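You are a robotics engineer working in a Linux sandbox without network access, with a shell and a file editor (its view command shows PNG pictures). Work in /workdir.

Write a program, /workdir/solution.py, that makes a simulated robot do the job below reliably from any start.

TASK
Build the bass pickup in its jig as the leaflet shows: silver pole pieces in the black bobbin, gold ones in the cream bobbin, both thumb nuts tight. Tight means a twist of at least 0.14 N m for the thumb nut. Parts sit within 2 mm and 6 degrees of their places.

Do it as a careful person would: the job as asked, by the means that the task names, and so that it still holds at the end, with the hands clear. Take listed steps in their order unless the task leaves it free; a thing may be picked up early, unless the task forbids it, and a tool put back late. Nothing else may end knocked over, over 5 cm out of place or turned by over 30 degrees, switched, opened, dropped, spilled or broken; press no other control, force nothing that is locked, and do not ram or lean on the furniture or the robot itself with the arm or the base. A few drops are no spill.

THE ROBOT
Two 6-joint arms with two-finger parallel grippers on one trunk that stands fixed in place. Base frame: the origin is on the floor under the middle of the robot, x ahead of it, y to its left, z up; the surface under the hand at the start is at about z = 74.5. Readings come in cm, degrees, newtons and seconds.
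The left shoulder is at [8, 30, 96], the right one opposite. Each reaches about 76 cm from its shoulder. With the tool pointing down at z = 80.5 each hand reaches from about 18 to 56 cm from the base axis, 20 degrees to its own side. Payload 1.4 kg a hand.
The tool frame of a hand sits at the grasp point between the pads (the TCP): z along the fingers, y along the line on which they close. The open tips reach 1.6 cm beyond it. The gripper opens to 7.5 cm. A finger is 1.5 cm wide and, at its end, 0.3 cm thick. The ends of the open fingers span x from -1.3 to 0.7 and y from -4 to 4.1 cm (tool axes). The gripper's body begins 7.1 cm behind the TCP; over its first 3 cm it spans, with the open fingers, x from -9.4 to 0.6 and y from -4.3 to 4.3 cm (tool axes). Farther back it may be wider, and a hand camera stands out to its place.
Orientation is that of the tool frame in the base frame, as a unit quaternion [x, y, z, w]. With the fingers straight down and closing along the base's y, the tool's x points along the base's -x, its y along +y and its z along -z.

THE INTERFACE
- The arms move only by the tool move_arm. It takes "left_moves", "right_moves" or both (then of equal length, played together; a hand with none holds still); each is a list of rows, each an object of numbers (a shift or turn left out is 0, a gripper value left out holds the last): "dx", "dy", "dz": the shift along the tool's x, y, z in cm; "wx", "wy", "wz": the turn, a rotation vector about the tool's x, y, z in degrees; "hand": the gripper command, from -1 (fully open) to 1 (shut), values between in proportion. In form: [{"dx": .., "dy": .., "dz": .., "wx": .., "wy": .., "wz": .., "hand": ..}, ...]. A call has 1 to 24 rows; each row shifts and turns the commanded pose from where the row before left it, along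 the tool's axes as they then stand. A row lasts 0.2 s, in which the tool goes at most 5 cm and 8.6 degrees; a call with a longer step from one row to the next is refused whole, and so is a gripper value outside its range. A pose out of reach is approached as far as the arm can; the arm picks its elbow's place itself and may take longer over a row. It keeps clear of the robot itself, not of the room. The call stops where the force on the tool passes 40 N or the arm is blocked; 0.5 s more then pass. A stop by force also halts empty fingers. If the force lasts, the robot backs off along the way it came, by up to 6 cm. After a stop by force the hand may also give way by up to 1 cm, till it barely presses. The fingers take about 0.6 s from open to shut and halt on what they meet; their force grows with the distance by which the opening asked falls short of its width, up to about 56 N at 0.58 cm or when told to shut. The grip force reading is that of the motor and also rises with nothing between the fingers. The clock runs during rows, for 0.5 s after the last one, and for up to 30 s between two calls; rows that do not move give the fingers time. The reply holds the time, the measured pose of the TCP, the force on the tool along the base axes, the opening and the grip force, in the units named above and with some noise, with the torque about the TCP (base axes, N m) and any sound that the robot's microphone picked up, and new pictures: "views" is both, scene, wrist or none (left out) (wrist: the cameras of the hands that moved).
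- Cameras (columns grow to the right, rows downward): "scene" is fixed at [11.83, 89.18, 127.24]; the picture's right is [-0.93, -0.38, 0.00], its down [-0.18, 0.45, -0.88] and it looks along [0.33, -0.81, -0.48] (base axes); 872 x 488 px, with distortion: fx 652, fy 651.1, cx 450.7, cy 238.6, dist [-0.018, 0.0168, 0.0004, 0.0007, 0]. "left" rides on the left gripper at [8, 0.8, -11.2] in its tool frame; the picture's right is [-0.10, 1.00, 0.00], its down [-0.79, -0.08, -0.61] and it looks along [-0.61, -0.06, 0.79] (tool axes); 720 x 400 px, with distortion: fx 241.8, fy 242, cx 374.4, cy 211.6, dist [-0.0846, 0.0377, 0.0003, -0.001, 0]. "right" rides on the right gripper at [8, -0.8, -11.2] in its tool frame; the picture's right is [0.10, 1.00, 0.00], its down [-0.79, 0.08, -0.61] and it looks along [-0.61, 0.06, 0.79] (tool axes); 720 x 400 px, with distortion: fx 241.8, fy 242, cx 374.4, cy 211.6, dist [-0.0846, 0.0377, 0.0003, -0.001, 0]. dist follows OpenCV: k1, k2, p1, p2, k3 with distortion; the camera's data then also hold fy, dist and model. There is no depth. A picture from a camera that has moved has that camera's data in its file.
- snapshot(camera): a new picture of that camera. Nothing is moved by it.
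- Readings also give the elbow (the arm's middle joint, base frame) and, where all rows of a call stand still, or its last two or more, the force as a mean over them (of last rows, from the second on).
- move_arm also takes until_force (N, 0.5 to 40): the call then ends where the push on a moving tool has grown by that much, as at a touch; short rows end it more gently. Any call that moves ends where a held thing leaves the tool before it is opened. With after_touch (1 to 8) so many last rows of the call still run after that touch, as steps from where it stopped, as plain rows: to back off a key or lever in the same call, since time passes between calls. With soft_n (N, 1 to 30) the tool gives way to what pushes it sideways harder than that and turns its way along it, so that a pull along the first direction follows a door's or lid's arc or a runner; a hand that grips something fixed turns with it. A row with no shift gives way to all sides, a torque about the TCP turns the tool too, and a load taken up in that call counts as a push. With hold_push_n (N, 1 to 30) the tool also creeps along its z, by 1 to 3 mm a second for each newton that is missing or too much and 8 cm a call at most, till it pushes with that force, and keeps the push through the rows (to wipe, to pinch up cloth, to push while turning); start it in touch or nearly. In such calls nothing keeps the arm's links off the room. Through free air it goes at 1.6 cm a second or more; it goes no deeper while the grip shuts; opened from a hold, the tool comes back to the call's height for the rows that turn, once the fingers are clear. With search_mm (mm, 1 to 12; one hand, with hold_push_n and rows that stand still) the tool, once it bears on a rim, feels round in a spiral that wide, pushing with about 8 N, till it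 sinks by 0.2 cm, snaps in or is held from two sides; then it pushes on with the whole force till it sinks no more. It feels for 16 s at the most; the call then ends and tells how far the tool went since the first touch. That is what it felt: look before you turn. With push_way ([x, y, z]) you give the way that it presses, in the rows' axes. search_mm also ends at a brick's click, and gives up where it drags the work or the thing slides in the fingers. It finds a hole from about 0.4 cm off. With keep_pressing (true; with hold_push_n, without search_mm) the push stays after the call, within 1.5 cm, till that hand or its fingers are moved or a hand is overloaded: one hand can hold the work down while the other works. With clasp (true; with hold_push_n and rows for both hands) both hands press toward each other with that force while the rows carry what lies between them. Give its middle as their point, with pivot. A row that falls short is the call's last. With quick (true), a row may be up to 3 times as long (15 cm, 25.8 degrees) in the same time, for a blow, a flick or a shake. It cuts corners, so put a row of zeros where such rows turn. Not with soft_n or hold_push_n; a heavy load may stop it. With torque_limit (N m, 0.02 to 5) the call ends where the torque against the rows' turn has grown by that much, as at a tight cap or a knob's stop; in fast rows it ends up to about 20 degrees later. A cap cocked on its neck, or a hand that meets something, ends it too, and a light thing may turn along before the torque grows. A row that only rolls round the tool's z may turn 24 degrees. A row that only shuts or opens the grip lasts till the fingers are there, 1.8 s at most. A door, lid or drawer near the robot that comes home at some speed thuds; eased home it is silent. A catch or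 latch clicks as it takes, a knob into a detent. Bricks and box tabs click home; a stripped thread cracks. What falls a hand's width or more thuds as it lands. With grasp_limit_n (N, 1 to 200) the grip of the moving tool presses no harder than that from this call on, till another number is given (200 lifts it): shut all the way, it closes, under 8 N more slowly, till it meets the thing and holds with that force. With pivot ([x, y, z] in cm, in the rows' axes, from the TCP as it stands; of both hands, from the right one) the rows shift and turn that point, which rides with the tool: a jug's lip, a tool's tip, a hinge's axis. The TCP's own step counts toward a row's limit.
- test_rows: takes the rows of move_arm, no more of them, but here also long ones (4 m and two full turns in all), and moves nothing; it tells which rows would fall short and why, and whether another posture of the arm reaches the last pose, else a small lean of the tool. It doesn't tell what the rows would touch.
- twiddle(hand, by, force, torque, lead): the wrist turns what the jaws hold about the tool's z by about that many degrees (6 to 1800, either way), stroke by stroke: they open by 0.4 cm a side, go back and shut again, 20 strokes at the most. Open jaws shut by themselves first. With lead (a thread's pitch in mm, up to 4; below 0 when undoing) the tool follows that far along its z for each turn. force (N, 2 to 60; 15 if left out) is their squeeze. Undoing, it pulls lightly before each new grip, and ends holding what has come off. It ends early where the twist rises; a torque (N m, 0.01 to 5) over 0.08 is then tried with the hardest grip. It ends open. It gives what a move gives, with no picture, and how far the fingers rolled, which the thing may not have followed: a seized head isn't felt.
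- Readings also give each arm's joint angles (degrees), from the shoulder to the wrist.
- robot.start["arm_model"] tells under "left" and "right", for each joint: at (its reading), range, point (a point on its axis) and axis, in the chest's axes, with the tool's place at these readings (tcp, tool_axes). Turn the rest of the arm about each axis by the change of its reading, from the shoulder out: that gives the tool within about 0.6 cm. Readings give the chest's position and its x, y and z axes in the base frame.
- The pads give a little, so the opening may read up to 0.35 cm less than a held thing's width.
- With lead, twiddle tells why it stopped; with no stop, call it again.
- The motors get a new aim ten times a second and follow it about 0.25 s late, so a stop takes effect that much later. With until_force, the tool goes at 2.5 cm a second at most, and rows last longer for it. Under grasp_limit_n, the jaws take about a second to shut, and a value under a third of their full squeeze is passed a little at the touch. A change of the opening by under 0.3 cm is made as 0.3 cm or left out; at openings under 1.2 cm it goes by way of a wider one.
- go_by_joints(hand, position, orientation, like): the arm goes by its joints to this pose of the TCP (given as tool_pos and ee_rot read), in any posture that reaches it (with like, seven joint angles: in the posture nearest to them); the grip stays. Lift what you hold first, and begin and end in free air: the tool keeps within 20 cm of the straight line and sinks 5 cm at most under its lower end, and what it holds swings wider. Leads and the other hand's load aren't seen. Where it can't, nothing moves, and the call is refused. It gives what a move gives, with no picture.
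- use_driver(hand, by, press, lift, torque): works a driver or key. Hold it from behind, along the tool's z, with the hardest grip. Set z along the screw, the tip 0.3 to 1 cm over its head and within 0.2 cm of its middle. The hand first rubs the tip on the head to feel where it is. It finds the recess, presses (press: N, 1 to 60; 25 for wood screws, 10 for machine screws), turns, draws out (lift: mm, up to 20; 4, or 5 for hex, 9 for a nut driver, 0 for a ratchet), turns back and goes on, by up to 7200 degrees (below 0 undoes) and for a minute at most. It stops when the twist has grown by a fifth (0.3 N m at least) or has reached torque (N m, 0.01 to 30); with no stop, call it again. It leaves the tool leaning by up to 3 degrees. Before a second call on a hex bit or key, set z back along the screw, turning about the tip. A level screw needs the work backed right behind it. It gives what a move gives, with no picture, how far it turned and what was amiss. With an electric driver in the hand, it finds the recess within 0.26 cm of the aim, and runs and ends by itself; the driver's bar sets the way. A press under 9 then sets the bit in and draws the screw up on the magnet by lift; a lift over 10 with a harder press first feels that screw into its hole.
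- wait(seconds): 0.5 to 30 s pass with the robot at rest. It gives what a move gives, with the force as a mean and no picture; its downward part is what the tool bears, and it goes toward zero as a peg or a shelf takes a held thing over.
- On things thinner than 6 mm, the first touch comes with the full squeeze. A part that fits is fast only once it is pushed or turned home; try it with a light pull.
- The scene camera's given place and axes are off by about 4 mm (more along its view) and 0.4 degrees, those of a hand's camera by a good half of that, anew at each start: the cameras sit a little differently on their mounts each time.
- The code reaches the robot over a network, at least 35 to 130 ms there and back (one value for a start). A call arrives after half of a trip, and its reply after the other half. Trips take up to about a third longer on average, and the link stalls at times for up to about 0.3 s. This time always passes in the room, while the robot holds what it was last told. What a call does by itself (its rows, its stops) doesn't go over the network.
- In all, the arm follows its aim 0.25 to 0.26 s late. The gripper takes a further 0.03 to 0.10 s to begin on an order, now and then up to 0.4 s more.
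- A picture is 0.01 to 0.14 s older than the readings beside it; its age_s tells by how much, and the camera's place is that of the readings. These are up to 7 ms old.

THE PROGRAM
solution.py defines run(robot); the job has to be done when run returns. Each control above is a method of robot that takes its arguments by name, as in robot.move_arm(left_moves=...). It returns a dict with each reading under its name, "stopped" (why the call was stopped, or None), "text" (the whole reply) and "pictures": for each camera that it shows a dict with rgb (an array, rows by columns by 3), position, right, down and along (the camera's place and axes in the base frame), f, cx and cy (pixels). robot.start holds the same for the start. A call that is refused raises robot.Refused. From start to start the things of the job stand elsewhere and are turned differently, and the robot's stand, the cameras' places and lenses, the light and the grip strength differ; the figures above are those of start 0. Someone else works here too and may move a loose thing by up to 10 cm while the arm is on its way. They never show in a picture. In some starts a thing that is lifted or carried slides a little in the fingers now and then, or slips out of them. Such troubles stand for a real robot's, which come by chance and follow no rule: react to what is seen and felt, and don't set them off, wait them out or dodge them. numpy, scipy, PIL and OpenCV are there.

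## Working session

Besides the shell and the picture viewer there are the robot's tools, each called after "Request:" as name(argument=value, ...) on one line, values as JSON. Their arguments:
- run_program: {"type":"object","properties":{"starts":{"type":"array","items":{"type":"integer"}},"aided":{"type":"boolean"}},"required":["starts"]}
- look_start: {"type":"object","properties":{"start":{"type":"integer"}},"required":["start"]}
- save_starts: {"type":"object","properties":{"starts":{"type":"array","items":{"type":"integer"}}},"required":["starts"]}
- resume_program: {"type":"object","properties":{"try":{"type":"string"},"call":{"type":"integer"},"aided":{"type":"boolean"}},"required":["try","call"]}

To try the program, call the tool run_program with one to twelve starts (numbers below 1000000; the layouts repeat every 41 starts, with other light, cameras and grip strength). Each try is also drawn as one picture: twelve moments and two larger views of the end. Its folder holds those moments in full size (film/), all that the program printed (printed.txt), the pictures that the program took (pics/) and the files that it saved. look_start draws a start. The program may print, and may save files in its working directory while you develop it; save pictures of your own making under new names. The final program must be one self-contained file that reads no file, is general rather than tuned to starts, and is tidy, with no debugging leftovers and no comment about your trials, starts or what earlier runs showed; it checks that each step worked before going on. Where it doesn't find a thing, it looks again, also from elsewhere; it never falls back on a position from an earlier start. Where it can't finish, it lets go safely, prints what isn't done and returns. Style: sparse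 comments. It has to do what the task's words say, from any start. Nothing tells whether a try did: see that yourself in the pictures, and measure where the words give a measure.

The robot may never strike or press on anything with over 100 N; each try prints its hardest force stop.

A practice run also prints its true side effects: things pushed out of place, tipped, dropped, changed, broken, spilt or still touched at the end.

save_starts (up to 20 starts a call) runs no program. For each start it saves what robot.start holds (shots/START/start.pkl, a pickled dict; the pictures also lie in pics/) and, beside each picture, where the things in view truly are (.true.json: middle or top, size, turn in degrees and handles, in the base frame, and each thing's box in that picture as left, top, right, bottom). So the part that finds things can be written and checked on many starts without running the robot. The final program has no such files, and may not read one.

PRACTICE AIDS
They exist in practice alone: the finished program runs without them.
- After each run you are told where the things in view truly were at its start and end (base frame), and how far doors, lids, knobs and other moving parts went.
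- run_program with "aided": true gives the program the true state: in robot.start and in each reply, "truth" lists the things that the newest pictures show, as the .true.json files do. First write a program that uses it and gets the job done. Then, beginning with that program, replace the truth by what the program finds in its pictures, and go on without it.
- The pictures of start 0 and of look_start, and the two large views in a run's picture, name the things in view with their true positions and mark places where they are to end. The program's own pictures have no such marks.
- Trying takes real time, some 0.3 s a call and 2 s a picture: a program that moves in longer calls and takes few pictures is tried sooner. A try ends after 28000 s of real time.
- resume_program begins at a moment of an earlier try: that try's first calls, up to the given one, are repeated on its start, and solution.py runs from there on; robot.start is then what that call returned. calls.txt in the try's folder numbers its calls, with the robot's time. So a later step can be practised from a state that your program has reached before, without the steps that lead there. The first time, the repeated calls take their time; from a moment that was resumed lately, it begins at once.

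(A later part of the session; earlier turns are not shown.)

```bash
cd /workdir; wc -l src/*.py; ls runs; cat src/kin.py src/cam.py src/edges.py
```

```text
  196 src/arm.py
   89 src/board.py
   48 src/cam.py
   22 src/clear.py
   17 src/dbg.py
   47 src/dev.py
  105 src/edges.py
   70 src/kin.py
   17 src/mont.py
   12 src/rect.py
  169 src/shapes.py
   50 src/xp.py
  842 total
004_start30
005_start0
006_start0
007_start0
008_start0
009_start0
010_start0
011_start0
011_start1
012_start0
013_start0
014_start0
015_start0
016_start0
017_start1
018_start1
import math

import cv2
import numpy as np
from scipy.spatial.transform import Rotation

SIDE = {"left": 1.0, "right": -1.0}
UPPER, FORE, FORE_BEND = 26.4, math.hypot(24.5, 6.0), math.degrees(math.atan2(6.0, 24.5))
DOWN = np.diag([-1.0, 1.0, -1.0])


def rot(v):
    return cv2.Rodrigues(np.radians(np.asarray(v, float)))[0]


def rotvec(R):
    return np.degrees(Rotation.from_matrix(R).as_rotvec())


def frame(R=None, p=(0, 0, 0)):
    T = np.eye(4)
    if R is not None:
        T[:3, :3] = R
    T[:3, 3] = p
    return T


def inv(T):
    return frame(T[:3, :3].T, -T[:3, :3].T @ T[:3, 3])


def tool(yaw=0.0, lean=0.0, side=0.0):
    """Tool axes: fingers down, leaned forward about y, sideways about x, then turned about the vertical."""
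    return rot([0, 0, yaw]) @ rot([side, 0, 0]) @ rot([0, -lean, 0]) @ DOWN


def joints(hand, T):
    """Joint angles (yaw, shoulder, elbow, pitch, wag, roll) and the stretch of the arm."""
    R, p = T[..., :3, :3], T[..., :3, 3]
    z = R[..., 2]
    w = p - 4.4 * R[..., 0] - 16.63 * z - [6.0, 30.0 * SIDE[hand], 96.0]
    a = np.arctan2(w[..., 1], w[..., 0])
    out = np.stack([np.cos(a), np.sin(a), 0 * a], -1)
    lat = np.stack([-np.sin(a), np.cos(a), 0 * a], -1)
    pitch = np.arctan2((z * out).sum(-1), -z[..., 2])
    wag = np.arcsin(np.clip((z * lat).sum(-1), -1, 1))
    r = np.hypot(w[..., 0], w[..., 1]) - 2.0 - 7.4 * np.sin(pitch)
    h = w[..., 2] + 7.4 * np.cos(pitch)
    d = np.hypot(r, h)
    dc = np.clip(d, 2.0, UPPER + FORE - 1e-6)
    bend = np.degrees(np.arccos((dc ** 2 - UPPER ** 2 - FORE ** 2) / (2 * UPPER * FORE)))
    shoulder = np.degrees(np.arctan2(r, h) - np.arccos((dc ** 2 + UPPER ** 2 - FORE ** 2) / (2 * UPPER * dc)))
    elbow = bend + FORE_BEND
    wrist = 180.0 - shoulder - elbow - np.degrees(pitch)
    fwd = out * np.cos(pitch)[..., None] + np.sin(pitch)[..., None] * [0, 0, 1.0]
    roll = np.arctan2(-(R[..., 1] * fwd).sum(-1), -(R[..., 0] * fwd).sum(-1))
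    return np.stack([np.degrees(a), shoulder, elbow, wrist, np.degrees(wag), np.degrees(roll)], -1), d


def forward(hand, q, links=False):
    """The tool's pose at joint angles q."""
    a, shoulder, elbow, wrist, wag, roll = q
    T = frame(rot([0, 0, a]), (6.0, 30.0 * SIDE[hand], 96.0))
    chain = [T]
    for p, w in (((2, 0, 0), (0, shoulder, 0)), ((0, 0, 26.4), (0, elbow - 90, 0)), ((24.5, 0, 6), (0, wrist - 90, 0)),
                 ((0, 0, -7.4), (wag, 0, 0)), ((0, 0, 0), (0, 0, roll))):
        T = T @ frame(rot(w), p)
        chain.append(T)
    T = T @ frame(DOWN, (-4.4, 0, -16.63))
    return (T, chain) if links else T
import cv2
from kin import *


class View:
    """A picture with its lens; T is the camera's pose in the frame that the caller works in."""

    def __init__(self, pic):
        self.rgb = pic["rgb"]
        self.img = cv2.GaussianBlur(self.rgb.astype(np.float32), (0, 0), 0.6)
        self.h, self.w = self.rgb.shape[:2]
        self.f = np.array([pic["f"], pic.get("fy", pic["f"])])
        self.c = np.array([pic["cx"], pic["cy"]])
        self.dist = np.array(pic.get("dist", np.zeros(5)), float)
        R = np.array([pic["right"], pic["down"], pic["along"]], float).T
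        self.given = frame(Rotation.from_matrix(R).as_matrix(), pic["position"])
        self.T = self.given.copy()

    def pixels(self, Q):
        z = np.maximum(Q[..., 2], 0.3)
        x, y = np.clip(Q[..., 0] / z, -2.2, 2.2), np.clip(Q[..., 1] / z, -2.2, 2.2)
        k1, k2, p1, p2, k3 = self.dist
        r2 = x * x + y * y
        g = 1 + r2 * (k1 + r2 * (k2 + r2 * k3))
        u = x * g + 2 * p1 * x * y + p2 * (r2 + 2 * x * x)
        v = y * g + p1 * (r2 + 2 * y * y) + 2 * p2 * x * y
        return np.where((Q[..., 2] > 0.3)[..., None], np.stack([u, v], -1) * self.f + self.c, -1e4)

    def project(self, P, T=None):
        T = self.T if T is None else T
        return self.pixels((np.asarray(P, float) - T[:3, 3]) @ T[:3, :3])

    def rays(self, uv):
        K = np.array([[self.f[0], 0, self.c[0]], [0, self.f[1], self.c[1]], [0, 0, 1]])
        stop = (cv2.TERM_CRITERIA_COUNT, 30, 0)
        n = cv2.undistortPointsIter(np.asarray(uv, float).reshape(-1, 1, 2), K, self.dist, None, None, stop)[:, 0]
        d = np.c_[n, np.ones(len(n))] @ self.T[:3, :3].T
        return d / np.linalg.norm(d, axis=1, keepdims=True)

    def on_plane(self, uv, z):
        d = self.rays(uv)
        return self.T[:3, 3] + d * ((z - self.T[2, 3]) / d[:, 2])[:, None]

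    def sample(self, img, uv):
        uv = np.asarray(uv, np.float32)
        m = uv.reshape(-1, uv.shape[-2], 2) if uv.ndim > 2 else uv[None]
        out = cv2.remap(img, m[..., 0], m[..., 1], cv2.INTER_LINEAR, borderMode=cv2.BORDER_REPLICATE)
        return out.reshape(uv.shape[:-1] + img.shape[2:])
from cam import *


def unit(v):
    v = np.asarray(v, float)
    return v / np.maximum(np.linalg.norm(v, axis=-1, keepdims=True), 1e-9)


def move(T, P):
    return np.asarray(P, float) @ T[:3, :3].T + T[:3, 3]


def segment(a, b, out, step=0.4, margin=0.15):
    """Edge samples as rows of (point, tangent, outward direction)."""
    a, b = np.asarray(a, float), np.asarray(b, float)
    length = np.linalg.norm(b - a)
    n = max(2, int(length / step))
    m = min(margin / length, 0.3)
    P = a + np.linspace(m, 1 - m, n)[:, None] * (b - a)
    return np.stack([P, np.tile((b - a) / length, (n, 1)), np.tile(out, (n, 1))], 1)


def rectangle(x0, x1, y0, y1, z, sign=1.0, step=0.4):
    return np.concatenate([segment((x0, y0, z), (x0, y1, z), (-sign, 0, 0), step), segment((x1, y0, z), (x1, y1, z), (sign, 0, 0), step),
                           segment((x0, y0, z), (x1, y0, z), (0, -sign, 0), step), segment((x0, y1, z), (x1, y1, z), (0, sign, 0), step)])


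def circle(centre, r, n=20, sign=1.0):
    a = np.linspace(0, 2 * np.pi, n, endpoint=False)
    d = np.stack([np.cos(a), np.sin(a), 0 * a], 1)
    return np.stack([centre + r * d, d[:, [1, 0, 2]] * [-1, 1, 0], sign * d], 1)


def box_outline(eye, lo, hi, r=0.0, step=0.4):
    """The silhouette of a box whose edges are rounded by r."""
    ends = np.array([np.add(lo, r), np.subtract(hi, r)])
    out = []
    for k in range(3):
        i, j = (k + 1) % 3, (k + 2) % 3
        for si in (0, 1):
            for sj in (0, 1):
                if ((eye[i] - ends[si, i]) * (2 * si - 1) > 0) == ((eye[j] - ends[sj, j]) * (2 * sj - 1) > 0):
                    continue
                a, b, o = ends[0].copy(), ends[1].copy(), np.zeros(3)
                a[i] = b[i] = ends[si, i]
                a[j] = b[j] = ends[sj, j]
                o[i], o[j] = 2 * si - 1, 2 * sj - 1
                n = unit(np.cross(b - a, a - eye))
                n *= np.sign(n @ o)
                out.append(segment(a + r * n, b + r * n, n, step))
    return np.concatenate(out)


def hits_box(eye, P, lo, hi, upto=1.0):
    d = P - eye
    d = np.where(np.abs(d) < 1e-9, 1e-9, d)
    a, b = (np.asarray(lo) - eye) / d, (np.asarray(hi) - eye) / d
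    near, far = np.minimum(a, b).max(-1), np.maximum(a, b).min(-1)
    return (near < far) & (far > 0) & (near < upto)


def greenness(c):
    return (c[..., 1] - c[..., 0]) / (c[..., 1] + c[..., 0] + 12.0)


def is_felt(c):
    return (greenness(c) > 0.07) & (c[..., 1] > 0.88 * c[..., 2])


def is_wood(c):
    return (greenness(c) < 0.02) & (c[..., 0] > 1.2 * c[..., 2]) & (c[..., 0] > 45)


def felt_border(inner, outer):
    return is_felt(outer) & is_wood(inner)


def in_picture(view, E):
    uv = view.project(E[:, 0])
    t = view.project(E[:, 0] + 0.05 * E[:, 1]) - uv
    n = unit(t[:, ::-1] * [1, -1])
    n *= np.sign(((view.project(E[:, 0] + 0.05 * E[:, 2]) - uv) * n).sum(1))[:, None]
    ok = (uv > 4).all(1) & (uv < [view.w - 5, view.h - 5]).all(1) & (np.linalg.norm(t, axis=1) > 0.03)
    return uv, n, ok


def seek(view, uv, n, reach, gate=None, least=8.0):
    """Offsets along n to the strongest nearby edges, and their contrast."""
    s = np.arange(-reach - 2.5, reach + 2.51, 0.5)
    at = uv[:, None] + s[None, :, None] * n[:, None]
    side = 0.8 * n[:, None, ::-1] * [1, -1]
    prof = (view.sample(view.img, at) + view.sample(view.img, at + side) + view.sample(view.img, at - side)) / 3
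    g = np.linalg.norm(prof[:, 6:-2] - prof[:, 2:-6], axis=2)
    mid = g[:, 1:-1]
    score = mid * (mid >= g[:, :-2]) * (mid > g[:, 2:]) * (mid > least)
    if gate is not None:
        score = score * gate(prof[:, :-10], prof[:, 10:])
    k = np.argmax(np.sqrt(score) / (1 + (s[5:-5] / (0.7 * reach)) ** 2), 1)
    i = np.arange(len(k))
    a, b, c = g[i, k], g[i, k + 1], g[i, k + 2]
    return s[5:-5][k] + 0.25 * np.clip((a - c) / np.minimum(a - 2 * b + c, -1e-6), -1, 1), score[i, k]


def hole_border(inner, outer):
    return is_wood(outer) & (inner[..., 0] < 0.7 * outer[..., 0])
```

```bash
cd /workdir; cat src/board.py src/arm.py
```

```text
from edges import *

# The work frame lies on the felt in the middle of the board, with x toward the leaflet.
FELT_HEIGHT, TABLE, PLATE = 75.4, -0.9, 2.3
BOARD = ((-13.5, -31.0, TABLE), (13.5, 31.0, 0.0))
RACKS = [((-7.5, 11.5, 0.0), (-4.5, 28.5, 0.8)), ((-7.5, -28.5, 0.0), (-4.5, -11.5, 0.8))]
JIG, JIG_RIM = ((-4.41, -8.52, 0.0), (4.41, 8.52, 2.05)), ((-4.02, -8.03, 1.6), (4.02, 8.03, PLATE))
FLAT_EDGES = np.concatenate([rectangle(-13.09, 13.09, -30.58, 30.58, 0.0, -1, 0.6), rectangle(-13.02, -11.19, -7.5, 7.5, 0.0)])
RACK_HOLES = np.concatenate([circle((-6.0, s * (14 + 4.2 * k), 0.8), 0.516, 10) for s in (1, -1) for k in range(4)])


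def board_edges(view, reach):
    """Points of the board's model, and the places and normals of their edges in the picture."""
    eye = view.T[:3, 3]
    E = np.concatenate([FLAT_EDGES, box_outline(eye, *RACKS[0]), box_outline(eye, *RACKS[1]), box_outline(eye, *JIG, 0.28, 0.25),
                        box_outline(eye, *JIG_RIM, 0.0, 0.25)])
    beyond = E[:, 0] + 0.15 * E[:, 2]
    E = E[~np.any([hits_box(eye, beyond, lo, hi, 5) for lo, hi in RACKS + [JIG, JIG_RIM]], 0)]
    found = []
    for edges, gate in [(E, felt_border)] + [(RACK_HOLES, hole_border)] * (reach < 5):
        uv, n, ok = in_picture(view, edges)
        if ok.any():
            off, contrast = seek(view, uv[ok], n[ok], reach, gate)
            found.append(np.c_[edges[ok, 0], uv[ok] + off[:, None] * n[ok], n[ok]][contrast > 0])
    found = np.concatenate(found) if found else np.zeros((0, 7))
    return found[:, :3], found[:, 3:5], found[:, 5:]


def shifted(T, x):
    return frame(rot(x[:3]) @ T[:3, :3], T[:3, 3] + x[3:6])


def fit_camera(view, spread, reach, measure=board_edges):
    """Moves the view onto the measured edges. Gives the change (turn, shift, zoom), its covariance and the edges that agree."""
    start, zoom, prior = view.T, view.f, np.linalg.inv(spread)
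    x, H, agree = np.zeros(7), prior, 0

    def place(x):
        view.T, view.f = shifted(start, x), zoom * (1 + x[6] / 100)

    reaches = [r for r in (45, 32, 22, 15, 10, 7, 4.5) if r < 1.4 * reach] + [3, 2]
    for r in reaches:
        P, q, n = measure(view, r)
        if len(P) < 8:
            continue

        def misses(x):
            place(x)
            return ((view.project(P) - q) * n).sum(1)

        for scale in (0.5, 0.3, 0.2, 0.2):
            e = misses(x)
            J = np.stack([misses(x + d) - e for d in 0.01 * np.eye(7)], 1) / 0.01
            w = 1 / (1 + (e / (scale * r)) ** 2) / max(1.0, r / 2)
            H = J.T @ (J * w[:, None]) + prior
            x = x - np.linalg.solve(H, J.T @ (w * e) + prior @ x)
        agree = int((np.abs(misses(x)) < 0.6).sum())
    return x, np.linalg.inv(H), agree


def find_board(view):
    """The work frame in the base frame, from the green felt in a picture; None if it is not there."""
    gx, gy = np.meshgrid(np.arange(-5.0, 115.0, 0.5), np.arange(-95.0, 95.0, 0.5))
    uv = view.project(np.stack([gx, gy, 0 * gx + FELT_HEIGHT], -1), view.given)
    c = view.sample(view.img, uv)
    seen = (uv > 0).all(-1) & (uv < [view.w, view.h]).all(-1)
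    felt, wood = np.float32(is_felt(c) & seen), np.float32(is_wood(c) & seen)
    kx, ky = np.meshgrid(np.arange(-37.0, 37.1, 0.5), np.arange(-37.0, 37.1, 0.5))
    best = (0.0,)

    def share(mask, region):
        return cv2.filter2D(mask, -1, np.float32(region / region.sum()), borderType=cv2.BORDER_CONSTANT)

    for yaw in range(-90, 90, 3):
        a = math.radians(yaw)
        d = np.maximum(np.abs(kx * math.cos(a) + ky * math.sin(a)) - 13.1, np.abs(ky * math.cos(a) - kx * math.sin(a)) - 30.6)
        score = share(felt, d < 0) * share(wood, (d > 0) & (d < 3)) ** 2 * (np.hypot(gx, gy) < 85)
        k = np.argmax(score)
        best = max(best, (score.flat[k], yaw, gx.flat[k], gy.flat[k]))
    if best[0] < 0.08:
        return None
    fits, zoom = [], view.f
    for yaw in (best[1], best[1] + 180):
        view.T, view.f = inv(frame(rot([0, 0, yaw]), (*best[2:], FELT_HEIGHT))) @ view.given, zoom
        agree = fit_camera(view, np.diag([1, 1, 3, 3, 3, 1, 0.3]) ** 2, 30)[2]
        fits.append((agree, view.T, view.f))
    agree, view.T, view.f = max(fits, key=lambda fit: fit[0])
    B = view.given @ inv(view.T)
    return frame(rot([0, 0, rotvec(B[:3, :3])[2]]), (*B[:2, 3], FELT_HEIGHT)) if agree > 120 else None
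from board import *

# A finger's outline as its camera sees it (tool axes, y from the pad outward).
FINGER = np.array([(0.825, 1.664, -4.2), (0.74, 0.629, -1.481), (0.717, 0.16, 1.219), (0.602, -0.055, 1.29), (-0.379, -0.072, 1.24),
                   (-1.572, -0.094, -0.206), (-3.648, 0.045, -2.523)])
JOINT_AXES = (2, 1, 1, 1, 0, 2)
SMALLEST_STEP = np.array([0.03, 0.04, 0.06, 0.08, 0.1, 0.3])
FULL_OPENING = 7.5


def finger_edges(width):
    out = []
    for s in (1, -1):
        Y = (FINGER + [0, width / 2, 0]) * [1, s, 1]
        ways = [(0, s, 0)] * 2 + [(0.6, 0, 0.8)] + [(0, -s, 0)] * 3
        out += [segment(a, b, way, 0.25) for a, b, way in zip(Y, Y[1:], ways)]
    return np.concatenate(out)


def finger_border(inner, outer):
    top = inner.max(-1)
    return (np.ptp(inner, axis=-1) < 0.3 * top + 8) & (top < 110) & (outer.sum(-1) > 1.25 * inner.sum(-1))


def gravity_torques(hand, q):
    T, chain = forward(hand, q, True)
    p = [link[:3, 3] for link in chain]
    masses = [((p[1] + p[2]) / 2, 1.3, 1), ((p[2] + p[3]) / 2, 1.0, 2), (p[4], 0.7, 3), (move(T, [-4.4, 0, -11]), 0.9, 5)]
    return np.array([sum(np.cross(c - p[j], [0, 0, -0.0981 * m]) @ chain[j][:3, JOINT_AXES[j]] for c, m, last in masses if j <= last)
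                     for j in range(6)])


def twist(T, origin):
    """The turn and shift, in outer axes, that take origin to T."""
    return np.r_[rotvec(T[:3, :3] @ origin[:3, :3].T), T[:3, 3] - origin[:3, 3]]


class Arm:
    """One arm. A Kalman filter learns from the pictures where the hand truly is for given readings.

    Its state: base (6), joint zeros (6), joint sag (6), joint play (6), camera mount (6), passing joint errors (6), zoom.
    """

    def __init__(self, robot, hand, board):
        self.robot, self.hand, self.board = robot, hand, board
        self.q, self.slack = None, np.zeros(6)
        self.passing = np.array([0.12, 0.12, 0.15, 0.2, 0.25, 0.25])
        self.x = np.r_[np.zeros(12), 0, 0.1, 0.1, 0.7, 0.7, 0, np.zeros(19)]
        self.P = np.diag(np.r_[0.2, 0.2, 0.5, 0.8, 0.8, 0.4, [2.5] * 6, 0, 0.1, 0.15, 0.5, 0.8, 0, 0.1, 0.03, 0.03, 0.05, 0.15, 0.15,
                               [0.4] * 3, [0.4] * 3, self.passing, 0.7] ** 2)
        self.take(robot.start)
        self.command, self.lag, self.droop = None, np.array([0.25, 1.05, 0.5, 0.4, 0.5, 0.38]), np.zeros(6)
        self.given_mount = inv(self.read) @ View(robot.start["pictures"][hand]).given
        self.mount, self.mount_spread = self.given_mount.copy(), np.diag([0.15, 0.15, 0.15, 0.45, 0.25, 0.5, 0.001]) ** 2

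    def take(self, reply):
        self.reply, self.width = reply, reply[self.hand + "_grip_width"]
        self.note(frame(Rotation.from_quat(reply[self.hand + "_ee_rot"]).as_matrix(), reply[self.hand + "_tool_pos"]))

    def note(self, read):
        self.read, q = read, joints(self.hand, read)[0]
        if self.q is not None:
            self.slack = np.clip(self.slack + (q - self.q) / 0.25, -1, 1)
            keep = np.ones(37)
            keep[30:36] = np.exp(-np.linalg.norm(q - self.q) / 40 - np.abs(q - self.q).clip(0, 1) / 8)
            self.x, self.P = self.x * keep, self.P * np.outer(keep, keep)
            self.P[30:36, 30:36] += np.diag(self.passing ** 2 * (1 - keep[30:36] ** 2))
        self.q = q

    def camera_at(self, q, x=None, torques=None):
        x = self.x if x is None else x
        torques = gravity_torques(self.hand, q) if torques is None else torques
        T = forward(self.hand, q + x[6:12] + x[12:18] * torques + x[18:24] * self.slack + x[30:36])
        return frame(rot(x[:3]), x[3:6]) @ inv(self.board) @ T @ self.given_mount @ frame(rot(x[24:27]), x[27:30])

    def tool_at(self, q):
        return self.camera_at(q) @ inv(self.mount)

    @property
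    def pose(self):
        return self.tool_at(self.q)

    def reading_for(self, T):
        """The read pose at which the tool is truly at T."""
        read = self.board @ T
        for _ in range(4):
            read = read @ inv(self.tool_at(joints(self.hand, read)[0])) @ T
        return read

    def look(self, picture=None):
        """Takes a picture and learns the hand's place from the board in it."""
        view = View(picture or self.robot.snapshot(camera=self.hand)["pictures"][self.hand])
        self.note(view.given @ inv(self.given_mount))
        torques = gravity_torques(self.hand, self.q)
        view.T, view.f = self.camera_at(self.q), view.f * (1 + self.x[36] / 100)
        H = np.zeros((7, 37))
        H[:6] = np.stack([twist(self.camera_at(self.q, self.x + d, torques), view.T) for d in 0.01 * np.eye(37)], 1) / 0.01
        H[6, 36] = 1
        S = H @ self.P @ H.T + np.diag([0.03, 0.03, 0.03, 0.01, 0.01, 0.01, 0.01]) ** 2
        doubt = math.sqrt(np.trace(S[:3, :3])) * 4.2 + math.sqrt(np.trace(S[3:6, 3:6])) * 10
        change, spread, view.agree = fit_camera(view, S, max(2 * doubt, 10))
        view.spread, view.change = spread, change
        K = self.P @ H.T @ np.linalg.inv(S)
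        self.x, self.P = self.x + K @ change, self.P - K @ (S - spread) @ K.T
        left = twist(view.T, self.camera_at(self.q))
        self.x = self.x + K @ np.r_[left, 0]
        if self.width > FULL_OPENING - 0.1:
            self.find_fingers(view)
        view.tool = view.T @ inv(self.mount)
        view.hands = [(view.tool, self.width)]
        return view

    def find_fingers(self, view):
        def measure(view, reach):
            E = finger_edges(self.width)
            uv, n, ok = in_picture(view, E)
            off, contrast = seek(view, uv, n, reach, finger_border)
            ok &= contrast > 0
            return E[ok, 0], (uv + off[:, None] * n)[ok], n[ok]

        seen, zoom, view.T = view.T, view.f, self.mount
        _, spread, agree = fit_camera(view, self.mount_spread, 60 * math.sqrt(self.mount_spread[5, 5]), measure)
        if agree > 45:
            self.mount, self.mount_spread = view.T, spread + np.diag([0.01] * 6 + [0]) ** 2
        view.T, view.f = seen, zoom

    def play(self, commands, grip=None, **options):
        """Sends commanded poses (base frame) as rows. Gives the reason if the call was stopped."""
        rows, last = [], self.command
        for T in commands:
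            d = twist(T, last)
            n = max(1, math.ceil(max(np.linalg.norm(d[:3]) / 8.3, np.linalg.norm(d[3:]) / 4.8)))
            for k in range(n):
                step = inv(shifted(last, d * k / n)) @ shifted(last, d * (k + 1) / n)
                rows.append(dict(zip(("dx", "dy", "dz", "wx", "wy", "wz"), np.r_[step[:3, 3], rotvec(step[:3, :3])].tolist())))
            last = T
        if grip is not None:
            rows[0]["hand"] = float(np.clip(1 - 2 * grip / FULL_OPENING, -1, 1))
        for k in range(0, len(rows), 24):
            self.take(self.robot.move_arm(**{self.hand + "_moves": rows[k:k + 24]}, **options))
            if self.reply["stopped"]:
                stopped = self.reply["stopped"]
                self.sync()
                return stopped
        self.command = last
        return None

    def sync(self):
        """Makes the commanded pose known again."""
        self.command = self.read
        self.take(self.robot.go_by_joints(hand=self.hand, position=self.read[:3, 3].tolist(),
                                          orientation=Rotation.from_matrix(self.read[:3, :3]).as_quat().tolist()))

    def follow(self, path, free=True, **options):
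        """Leads the joints through the readings in path, each commanded ahead by what its friction holds it back."""
        lead = np.clip((joints(self.hand, self.command)[0] - self.q - self.droop) / self.lag, -1, 1)
        lead = np.where(np.abs(path[-1] - self.q) < SMALLEST_STEP, 0, lead)
        commands, last, start = [], self.q, self.q
        for q in path:
            lead, last = np.clip(lead + (q - last) / SMALLEST_STEP * 2 * (np.abs(np.array(path) - start).max(0) > SMALLEST_STEP), -1, 1), q
            commands.append(forward(self.hand, q + lead * self.lag + self.droop))
        stopped = self.play(commands, **options)
        if free and not stopped:
            short = np.clip(last - self.q, -0.5, 0.5) * (np.abs(lead) > 0.99) * (np.abs(self.q - start) > 0.3)
            self.lag = np.clip(self.lag + 0.15 * short * lead, 0.1, 2.0)
            self.droop = self.droop + 0.15 * short
        return stopped

    def joints_for(self, T):
        return joints(self.hand, self.reading_for(T))[0]

    def line(self, T, step=1.5, **options):
        start = self.pose
        d = twist(T, start)
        n = max(1, math.ceil(max(np.linalg.norm(d[:3]) / (4 * step), np.linalg.norm(d[3:]) / step)))
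        return self.follow([self.joints_for(shifted(start, d * k / n)) for k in range(1, n + 1)], **options)

    def nudge(self, shift, point=(0, 0, 0), **options):
        """Shifts a point of the tool by a little, with as few joints as will do."""
        here = move(self.pose, point)
        J = np.stack([move(self.tool_at(self.q + np.eye(6)[j] * 0.1), point) - here for j in (0, 1, 3)], 1) / 0.1
        q = self.q.copy()
        q[[0, 1, 3]] += np.linalg.solve(J, shift)
        return self.follow([q], **options)

    def settle(self, goal, point=(0, 0, 0), tolerance=(0.04, 0.04, 0.15), tries=6):
        for _ in range(tries):
            miss = goal - move(self.pose, point)
            if (np.abs(miss) < tolerance).all():
                return True
            miss[2] *= abs(miss[2]) > tolerance[2]
            self.nudge(miss, point)
        return False

    def grip(self, width, force=200):
        return self.play([self.command], width, grasp_limit_n=force)
```

```bash
cd /workdir; cat src/shapes.py src/clear.py src/xp.py src/dbg.py; cat solution.py
```

```text
from arm import *
from scipy.spatial import ConvexHull


class Prism:
    """An upright prism with a rounded rectangle for its section."""

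    def __init__(self, hx, hy, r, z0, z1, step=0.3):
        self.core, self.r, self.z0, self.z1 = np.array([hx - r, hy - r]), r, z0, z1
        P, N, n = [], [], max(2, round(r * 1.57 / min(step, 0.45 * r)))
        corners = self.core * [(1, 1), (-1, 1), (-1, -1), (1, -1), (1, 1)]
        for k in range(4):
            for a in np.pi / 2 * (k + (np.arange(n) + 0.5) / n):
                N.append((math.cos(a), math.sin(a)))
                P.append(corners[k])
            m = round(np.linalg.norm(corners[k + 1] - corners[k]) / step)
            for t in (np.arange(m) + 0.5) / max(m, 1):
                N.append((-math.sin(np.pi / 2 * k), math.cos(np.pi / 2 * k)))
                P.append(corners[k] + t * (corners[k + 1] - corners[k]))
        self.normal = np.c_[N, np.zeros(len(N))]
        self.rim = np.c_[P, np.zeros(len(N))] + r * self.normal
        self.points = np.concatenate([self.rim + [0, 0, z0], self.rim + [0, 0, z1]])

    def across(self, P):
        d = np.abs(P[..., :2]) - self.core
        return np.linalg.norm(np.maximum(d, 0), axis=-1) + np.minimum(d.max(-1), 0) - self.r

    def distance(self, P):
        a, b = self.across(P), np.maximum(self.z0 - P[..., 2], P[..., 2] - self.z1)
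        return np.hypot(np.maximum(a, 0), np.maximum(b, 0)) + np.minimum(np.maximum(a, b), 0)

    def outline(self, eye):
        facing = ((eye - self.rim) * self.normal).sum(1) > 0
        along = self.normal[:, [1, 0, 2]] * [-1, 1, 0]
        out = []
        for z, s in ((self.z0, -1), (self.z1, 1)):
            on = facing != ((eye[2] - z) * s > 0)
            out.append(np.stack([self.rim + [0, 0, z], along, unit(self.normal + [0, 0, s])], 1)[on])
        if self.z1 - self.z0 > 0.5:
            for corner in np.unique(self.core * [(1, 1), (-1, 1), (-1, -1), (1, -1)], axis=0):
                d = eye[:2] - corner
                for s in (1, -1):
                    a = math.atan2(d[1], d[0]) + s * math.acos(self.r / max(np.linalg.norm(d), self.r))
                    n = np.array([math.cos(a), math.sin(a)])
                    if (n * corner >= 0).all():
                        p = corner + self.r * n
                        out.append(segment((*p, self.z0), (*p, self.z1), (*n, 0), 0.2))
        return np.concatenate(out)

    def hides(self, eye, P):
        d = unit(eye - P)
        dz = np.where(np.abs(d[:, 2]) < 1e-6, 1e-6, d[:, 2])
        t = np.sort(np.clip((np.array([self.z0 + 0.01, self.z1 - 0.01]) - P[:, 2:]) / dz[:, None], 0, 2 * (self.core.max() + self.r) + 1), 1)
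        steps = t[:, :1] + (t[:, 1:] - t[:, :1]) * np.linspace(0, 1, 8)
        return (t[:, 1] > t[:, 0]) & (self.across(P[:, None] + steps[..., None] * d[:, None]).min(1) < -0.02)


class Shape:
    def __init__(self, name, solids, holes=(), creases=()):
        self.name, self.solids = name, solids
        self.holes = [(circle(c, r, 12, -1), np.sign(side)) for c, r, side in holes]
        self.creases = [solids[k] for k in creases]
        self.points = np.concatenate([s.points for s in solids])
        self.size = np.ptp(self.points, axis=0)
        self.radius = np.linalg.norm(self.points, axis=1).max()

    def distance(self, P):
        return np.min([s.distance(P) for s in self.solids], 0)

    def edges(self, eye):
        """The edges that an eye at this place sees."""
        E = [s.outline(eye) for s in self.solids] + [h for h, side in self.holes if unit(eye - h[0, 0])[2] * side > 0.25]
        for s in self.creases:
            facing = ((eye - s.rim) * s.normal).sum(1) > 0
            for z, side in ((s.z0, -1), (s.z1, 1)):
                if unit(eye - [0, 0, z])[2] * side > 0.25:
                    E.append(np.stack([s.rim + [0, 0, z], s.normal[:, [1, 0, 2]] * [-1, 1, 0], s.normal], 1)[facing])
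        E = np.concatenate(E)
        if len(self.solids) > 1:
            E = E[~np.any([s.hides(eye, E[:, 0]) for s in self.solids], 0)]
        return E


HOLE_ROW, ROW, STUD = (-2.85, -0.95, 0.95, 2.85), 1.19, 6.05
POLE = Shape("pole", [Prism(0.475, 0.475, 0.475, -1.1, 1.1)], creases=[0])
NUT = Shape("nut", [Prism(1.1, 1.1, 1.1, 0.5, 1.5), Prism(0.5, 0.5, 0.5, -1.3, 0.5), Prism(0.7, 0.7, 0.7, -1.5, -1.3)], creases=[0])
BOBBIN = Shape("bobbin", [Prism(1.1, 4.4, 0.5, 0.5, 0.65), Prism(1.1, 4.4, 0.5, -0.65, -0.5)],
               [((0, y, 0.65 * s), 0.49, s) for y in HOLE_ROW for s in (1, -1)])
COVER = Shape("cover", [Prism(2.675, 4.85, 0.4, -1.0, 1.0), Prism(0.9, 6.9, 0.4, -1.0, -0.8)],
              [((x, y, 1.0), 0.54, 1) for y in HOLE_ROW for x in (ROW, -ROW)] + [((0, y, -0.8), 0.26, 1) for y in (STUD, -STUD)])


def hull_planes(points):
    return np.unique(ConvexHull(points).equations.round(4), axis=0)


FINGER_SOLID = np.array([(x, y, z) for x, t, z in ((0.65, 0.3, 1.6), (-0.6, 0.3, 1.6), (-1.9, 0.4, 0), (0.7, 1.7, -4.2), (0.7, 2.7, -6.5),
                                                    (-3.9, 0.6, -2.3), (-9.4, 1.5, -5.5), (-9.4, 2.7, -7)) for y in (0, t)])
FINGER_PLANES = hull_planes(np.r_[FINGER, FINGER[3:] + [0, 0.25, 0], [(0.8, 2.8, -6.5), (0.8, 0.3, -6.5), (-9, 0.3, -6.5)]])
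BODY_PLANES = hull_planes([(x, y, z) for x in (-9.4, 0.8) for y in (-6.6, 6.6) for z in (-6.0, -10.0)])


def behind(planes, eye, P, grow=0.0):
    """Whether the convex solid lies between the eye and each point."""
    a, b = planes[:, :3] @ eye + planes[:, 3] - grow, P @ planes[:, :3].T + planes[:, 3] - grow
    t = a / np.where(np.abs(a - b) < 1e-9, 1e-9, a - b)
    near, far = np.where(a > b, t, 0).max(1), np.where(a < b, t, 1).min(1)
    return (np.maximum(near, 0) < np.minimum(far, 1)) & ~((a > 0) & (b > 0)).any(1)


def behind_hand(tool_pose, width, eye, P, grow=0.08):
    back = inv(tool_pose)
    eye, P = move(back, eye), move(back, P)
    hidden = behind(BODY_PLANES, eye, P)
    for s in (1, -1):
        hidden |= behind(FINGER_PLANES, eye * [1, s, 1] - [0, width / 2, 0], P * [1, s, 1] - [0, width / 2, 0], grow)
    return hidden


def visible_edges(shape, T, view, others=()):
    eye = view.T[:3, 3]
    E = shape.edges(move(inv(T), eye))
    W = np.stack([move(T, E[:, 0]), E[:, 1] @ T[:3, :3].T, E[:, 2] @ T[:3, :3].T], 1)
    uv, n, ok = in_picture(view, W)
    for tool_pose, width in view.hands:
        ok &= ~behind_hand(tool_pose, width, eye, W[:, 0])
    for lo, hi in RACKS + [BOARD, JIG]:
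        ok &= ~hits_box(eye, W[:, 0] + [0, 0, 0.1], lo, hi)
    for other, at in others:
        back = inv(at)
        for solid in other.solids:
            ok &= ~solid.hides(move(back, eye), move(back, W[:, 0]))
    return E[ok, 0], uv[ok], n[ok]


def fit_part(shape, T, spread, views, reach, others=()):
    """Moves a part's pose onto its edges in the views. Gives the pose, its covariance and the share of edges found.

    The spread is over turns and shifts along the outer axes; reach is how far off the pose may be, in cm.
    """
    prior, x, share = np.linalg.inv(spread), np.zeros(6), 0.0
    H = prior
    for r in [r for r in (1.0, 0.65, 0.42, 0.28, 0.18) if r < 1.25 * reach] + [0.12, 0.1]:
        found, total = [], 0
        for view in views:
            P, uv, n = visible_edges(shape, shifted(T, x), view, others)
            if len(P):
                pixels = max(1.5, r * view.f[0] / np.linalg.norm(T[:3, 3] - view.T[:3, 3]))
                off, contrast = seek(view, uv, n, pixels, least=5.0)
                on = contrast > 0
                found.append((view, P[on], (uv + off[:, None] * n)[on], n[on], contrast[on] / (contrast[on] + 10), pixels))
                total += len(P)
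        if sum(len(f[1]) for f in found) < 6:
            return shifted(T, x), spread, 0.0

        def misses(x):
            at = shifted(T, x)
            return np.concatenate([((view.project(move(at, P)) - q) * n).sum(1) for view, P, q, n, _, _ in found])

        trust = np.concatenate([f[4] for f in found])
        pixels = np.concatenate([np.full(len(f[1]), f[5]) for f in found])
        for scale in (0.6, 0.35, 0.25):
            e = misses(x)
            J = np.stack([misses(x + d) - e for d in 0.002 * np.eye(6)], 1) / 0.002
            w = trust / (1 + (e / (scale * pixels)) ** 2) / np.maximum(1.0, pixels / 2)
            H = J.T @ (J * w[:, None]) + prior
            x = x - np.linalg.solve(H, J.T @ (w * e) + prior @ x)
        share = (trust * np.exp(-(misses(x) / 0.7) ** 2)).sum() / total
    return shifted(T, x), np.linalg.inv(H), share
from shapes import *

FINGER_SECTIONS = [(1.6, -0.6, 0.3), (1.2, -0.9, 0.34), (0.8, -1.25, 0.4), (0.4, -1.6, 0.46), (0.0, -1.9, 0.52), (-0.6, -2.4, 0.62),
                   (-1.3, -3.05, 0.75), (-2.3, -3.9, 1.1), (-3.3, -5.0, 1.5), (-4.2, -6.2, 1.85), (-5.5, -9.4, 2.4)]
FINGER_POINTS = np.array([(x, y, z) for z, back, thick in FINGER_SECTIONS
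                          for x in np.linspace(0.65, back, 2 + int((0.65 - back) / (0.45 - 0.12 * min(z, 0))))
                          for y in (0.0, 0.3 + (thick - 0.3) * (1 - 0.6 * (0.65 - x) / (0.65 - back)))])


def lattice(xs, ys, zs):
    return np.stack(np.meshgrid(xs, ys, zs), -1).reshape(-1, 3)


BODY_POINTS = np.concatenate([
    lattice(np.linspace(-9.4, 0.7, 7), np.linspace(-4.3, 4.3, 7), [-7.0, -10.0]),
    lattice([-14.0, -11.5, -9.0, -4.4, -1.4], [-3.0, 0.0, 3.0], [-14.0, -17.0, -20.0]),
    lattice([7.4, 9.0, 10.7], [-2.1, -0.7, 0.7, 2.1], [-10.3, -13.2]), lattice([2.0, 3.5, 5.0, 6.5], [-0.7, 0.7], [-11.4])])


def finger_points(width):
    P = FINGER_POINTS + [0, width / 2, 0]
    return np.concatenate([P, P * [1, -1, 1]])
import sys,pickle,time
from dbg import *
class X:
    """aided experiments: state is pickled so that a resumed run can go on"""
    def __init__(s,robot,state=None):
        s.robot=robot; s.out=sys.stdout; sys.stdout=open('log.txt','w',buffering=1); s.n=0; s.calls=0
        for name in ('move_arm','snapshot','go_by_joints','twiddle','wait'):
            def wrap(f):
                def g(**kw):
                    r=f(**kw); s.calls+=1; s.last=r
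                    if r.get('truth'): s.truth=r['truth']
                    return r
                return g
            setattr(s,name,wrap(getattr(robot,name)))
        s.start=robot.start
        if state:
            d=pickle.load(open(state,'rb')); s.B,s.BT,s.A,s.calls,s.keep=d
            for a in s.A.values(): a.robot=s
        else:
            s.truth=robot.start['truth']; s.B=find_board(View(robot.start['pictures']['scene'])); s.keep={}
            b=[t for t in s.truth if t['name']=='pickup baseplate'][0]; s.BT=frame(rot([0,0,b['yaw']+90]),(*b['centre'][:2],75.4))
            s.A={h:Arm(s,h,s.B) for h in SIDE}
            for h,a in s.A.items(): a.look(robot.start['pictures'][h]); a.sync()
    def save(s,name):
        for a in s.A.values(): a.robot=None
        pickle.dump((s.B,s.BT,s.A,s.calls,s.keep),open(name+'.state','wb')); print('STATE',name,'call',s.calls)
        for a in s.A.values(): a.robot=s
    def true(s,name,near):
        L=[t for t in s.truth if t['name']==name]
        if not L: return None,None,None
        t=min(L,key=lambda t:np.linalg.norm(move(inv(s.BT),t['centre'])-near))
        return move(inv(s.BT),t['centre']),t['yaw']-90-rotvec(s.BT[:3,:3])[2],t['tilt']
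    def look(s,a,tag=''):
        v=a.look(); v.tag=tag; v.truth=s.truth; v.q=a.q; v.slack=a.slack; v.hand=a.hand; img=v.img; v.img=None
        pickle.dump(v,open(f'v{s.n:03d}.view','wb')); v.img=img; print(f'  v{s.n:03d}',tag,v.agree,v.change[:6]*[1,1,1,10,10,10]); s.n+=1
        return v
    def travel(s,a,T,z=14):
        P=a.pose.copy(); P[2,3]=max(P[2,3],z); Q=T.copy(); Q[2,3]=max(Q[2,3],z)
        qs=[a.q]+[a.joints_for(K) for K in (P,Q,T)]; path=[]
        for u,w in zip(qs,qs[1:]):
            n=max(1,math.ceil(np.abs(w-u).max()/7),math.ceil(np.linalg.norm(forward(a.hand,u)[:3,3]-forward(a.hand,w)[:3,3])/3.5)); path+=[u+(w-u)*k/n for k in range(1,n+1)]
        r=a.follow(path+[path[-1]])
        if r: print('STOP',r)
    def show(s,a,tag=''):
        print(tag,'t',a.reply['time_s'],'tcp',a.pose[:3,3],'cmd-read',a.command[:3,3]-a.read[:3,3],'F',a.reply[a.hand+'_ft_force'],'w',a.width,a.reply[a.hand+'_grip_force'],[l for l in a.reply['text'].split('\n') if 'sound' in l or 'heard' in l])
def up(T,dz): return frame(None,(0,0,dz))@T
def loadv(f):
    v=pickle.load(open(f,'rb')); v.img=cv2.GaussianBlur(v.rgb.astype(np.float32),(0,0),.6); return v
def feas(hand,B,T,m=4):
    q,d=joints(hand,B@T); return d<50.8 and abs(q[3])<88-m and abs(q[5])<118-m and abs(q[4])<85 and q[1]<115 and q[2]<170
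from shapes import *
from mont import *
np.set_printoptions(precision=2,suppress=True,linewidth=220)
def overlay(view,items,centre,half=3.0,size=240,others=(),g=.7,raw=False):
    """zoomed crop round a world point with the model edges drawn"""
    c=view.project(np.array(centre,float)); r=half*view.f[0]/np.linalg.norm(np.array(centre)-view.T[:3,3]); k=size/(2*r)
    M=np.array([[k,0,size/2-k*c[0]],[0,k,size/2-k*c[1]]])
    im=cv2.warpAffine(view.rgb[...,::-1],M,(size,size),flags=cv2.INTER_CUBIC); im=(255*(im/255.)**g).astype(np.uint8)
    if not raw:
      for shape,T in items:
        for a in visible_edges(shape,T,view,others)[1]:
            p=M@np.r_[a,1]
            if abs(p).max()<2000: cv2.circle(im,tuple(np.int32(p*8)),8,(255,0,255),-1,cv2.LINE_AA,3)
    return im
def ang(T):
    return np.r_[T[:3,3],rotvec(T[:3,:3])]
SH={'wound bobbin':BOBBIN,'pole piece':POLE,'thumb nut':NUT,'bass pickup cover':COVER}
import sys
sys.path.insert(0,'/workdir/src')
from xp import *
from clear import *
def run(robot):
    x=X(robot,'/workdir/runs/017_start1/over.state'); a=x.A['right']; H=x.keep['H']; H[:3,3]+=H[:3,:3]@[.07,0,0]
    top=frame(None,(0,-STUD,3.6+1.5)); tip=move(H,[0,0,-1.5]); o=np.array([0,-STUD,3.6])
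    def sink(dz):
        here=move(a.pose,tip); q=a.q.copy(); q[1]+=dz/(move(a.tool_at(q+[0,1,0,0,0,0]),tip)-here)[2]; return q
    for k in range(5):
        goal=frame(None,(.08,.07,0))@top
        a.line(up(goal,.6)@inv(H)); x.look(a,'hover'); ok=a.settle(move(goal,[0,0,-1.5+.2]),tip,(.04,.04,.15),10); print('== try',ok,move(a.pose,tip)-o)
        a.follow([sink(-.3),sink(-.6),sink(-.9)],free=False); print(move(a.pose,tip)-o)
        if move(a.pose,tip)[2]<3.35: break
    H=inv(a.pose)@frame(None,(0,-STUD,move(a.pose,tip)[2]+1.5))
    for z in (-.6,-.9,-1.2,-1.5):
        a.line(up(top,z)@inv(H),.3,free=False); v=x.look(a,'in'); print(z,move(a.pose,tip)-o,x.true('thumb nut',v.tool[:3,3]),a.reply['right_ft_force'])
    a.grip(3.0); v=x.look(a,'open'); print(x.true('thumb nut',v.tool[:3,3]),x.true('pickup baseplate',v.tool[:3,3])); x.keep['H']=H; x.save('on')
    z=x.true('thumb nut',v.tool[:3,3])[0][2]
    def at(yaw,z): return frame(rot([0,0,yaw]),(0,-STUD,z))@inv(H)
    for k in range(14):
        a.line(at(45,z),2); a.settle(np.array([0,-STUD,z]),H[:3,3],(.08,.08,.2),4); a.grip(0,20); p0=a.pose
        st=a.follow([a.joints_for(at(y,z-.3)) for y in np.linspace(45,-45,16)[1:]],free=False,torque_limit=.25); m=a.reply['right_wrist_torque']; f=a.reply['right_grip_force']; e=(a.pose@H)[:3,3]
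        dq=joints('right',a.command)[0]-a.q
        a.grip(3.0); v=x.look(a,'stroke'); t=x.true('thumb nut',v.tool[:3,3]); z=t[0][2]; print(k,st,'turned',twist(a.pose,p0)[2].round(),m,f,e,dq,t,x.true('pickup baseplate',v.tool[:3,3])[0])
    x.save('turned')
    sys.stdout=x.out
```

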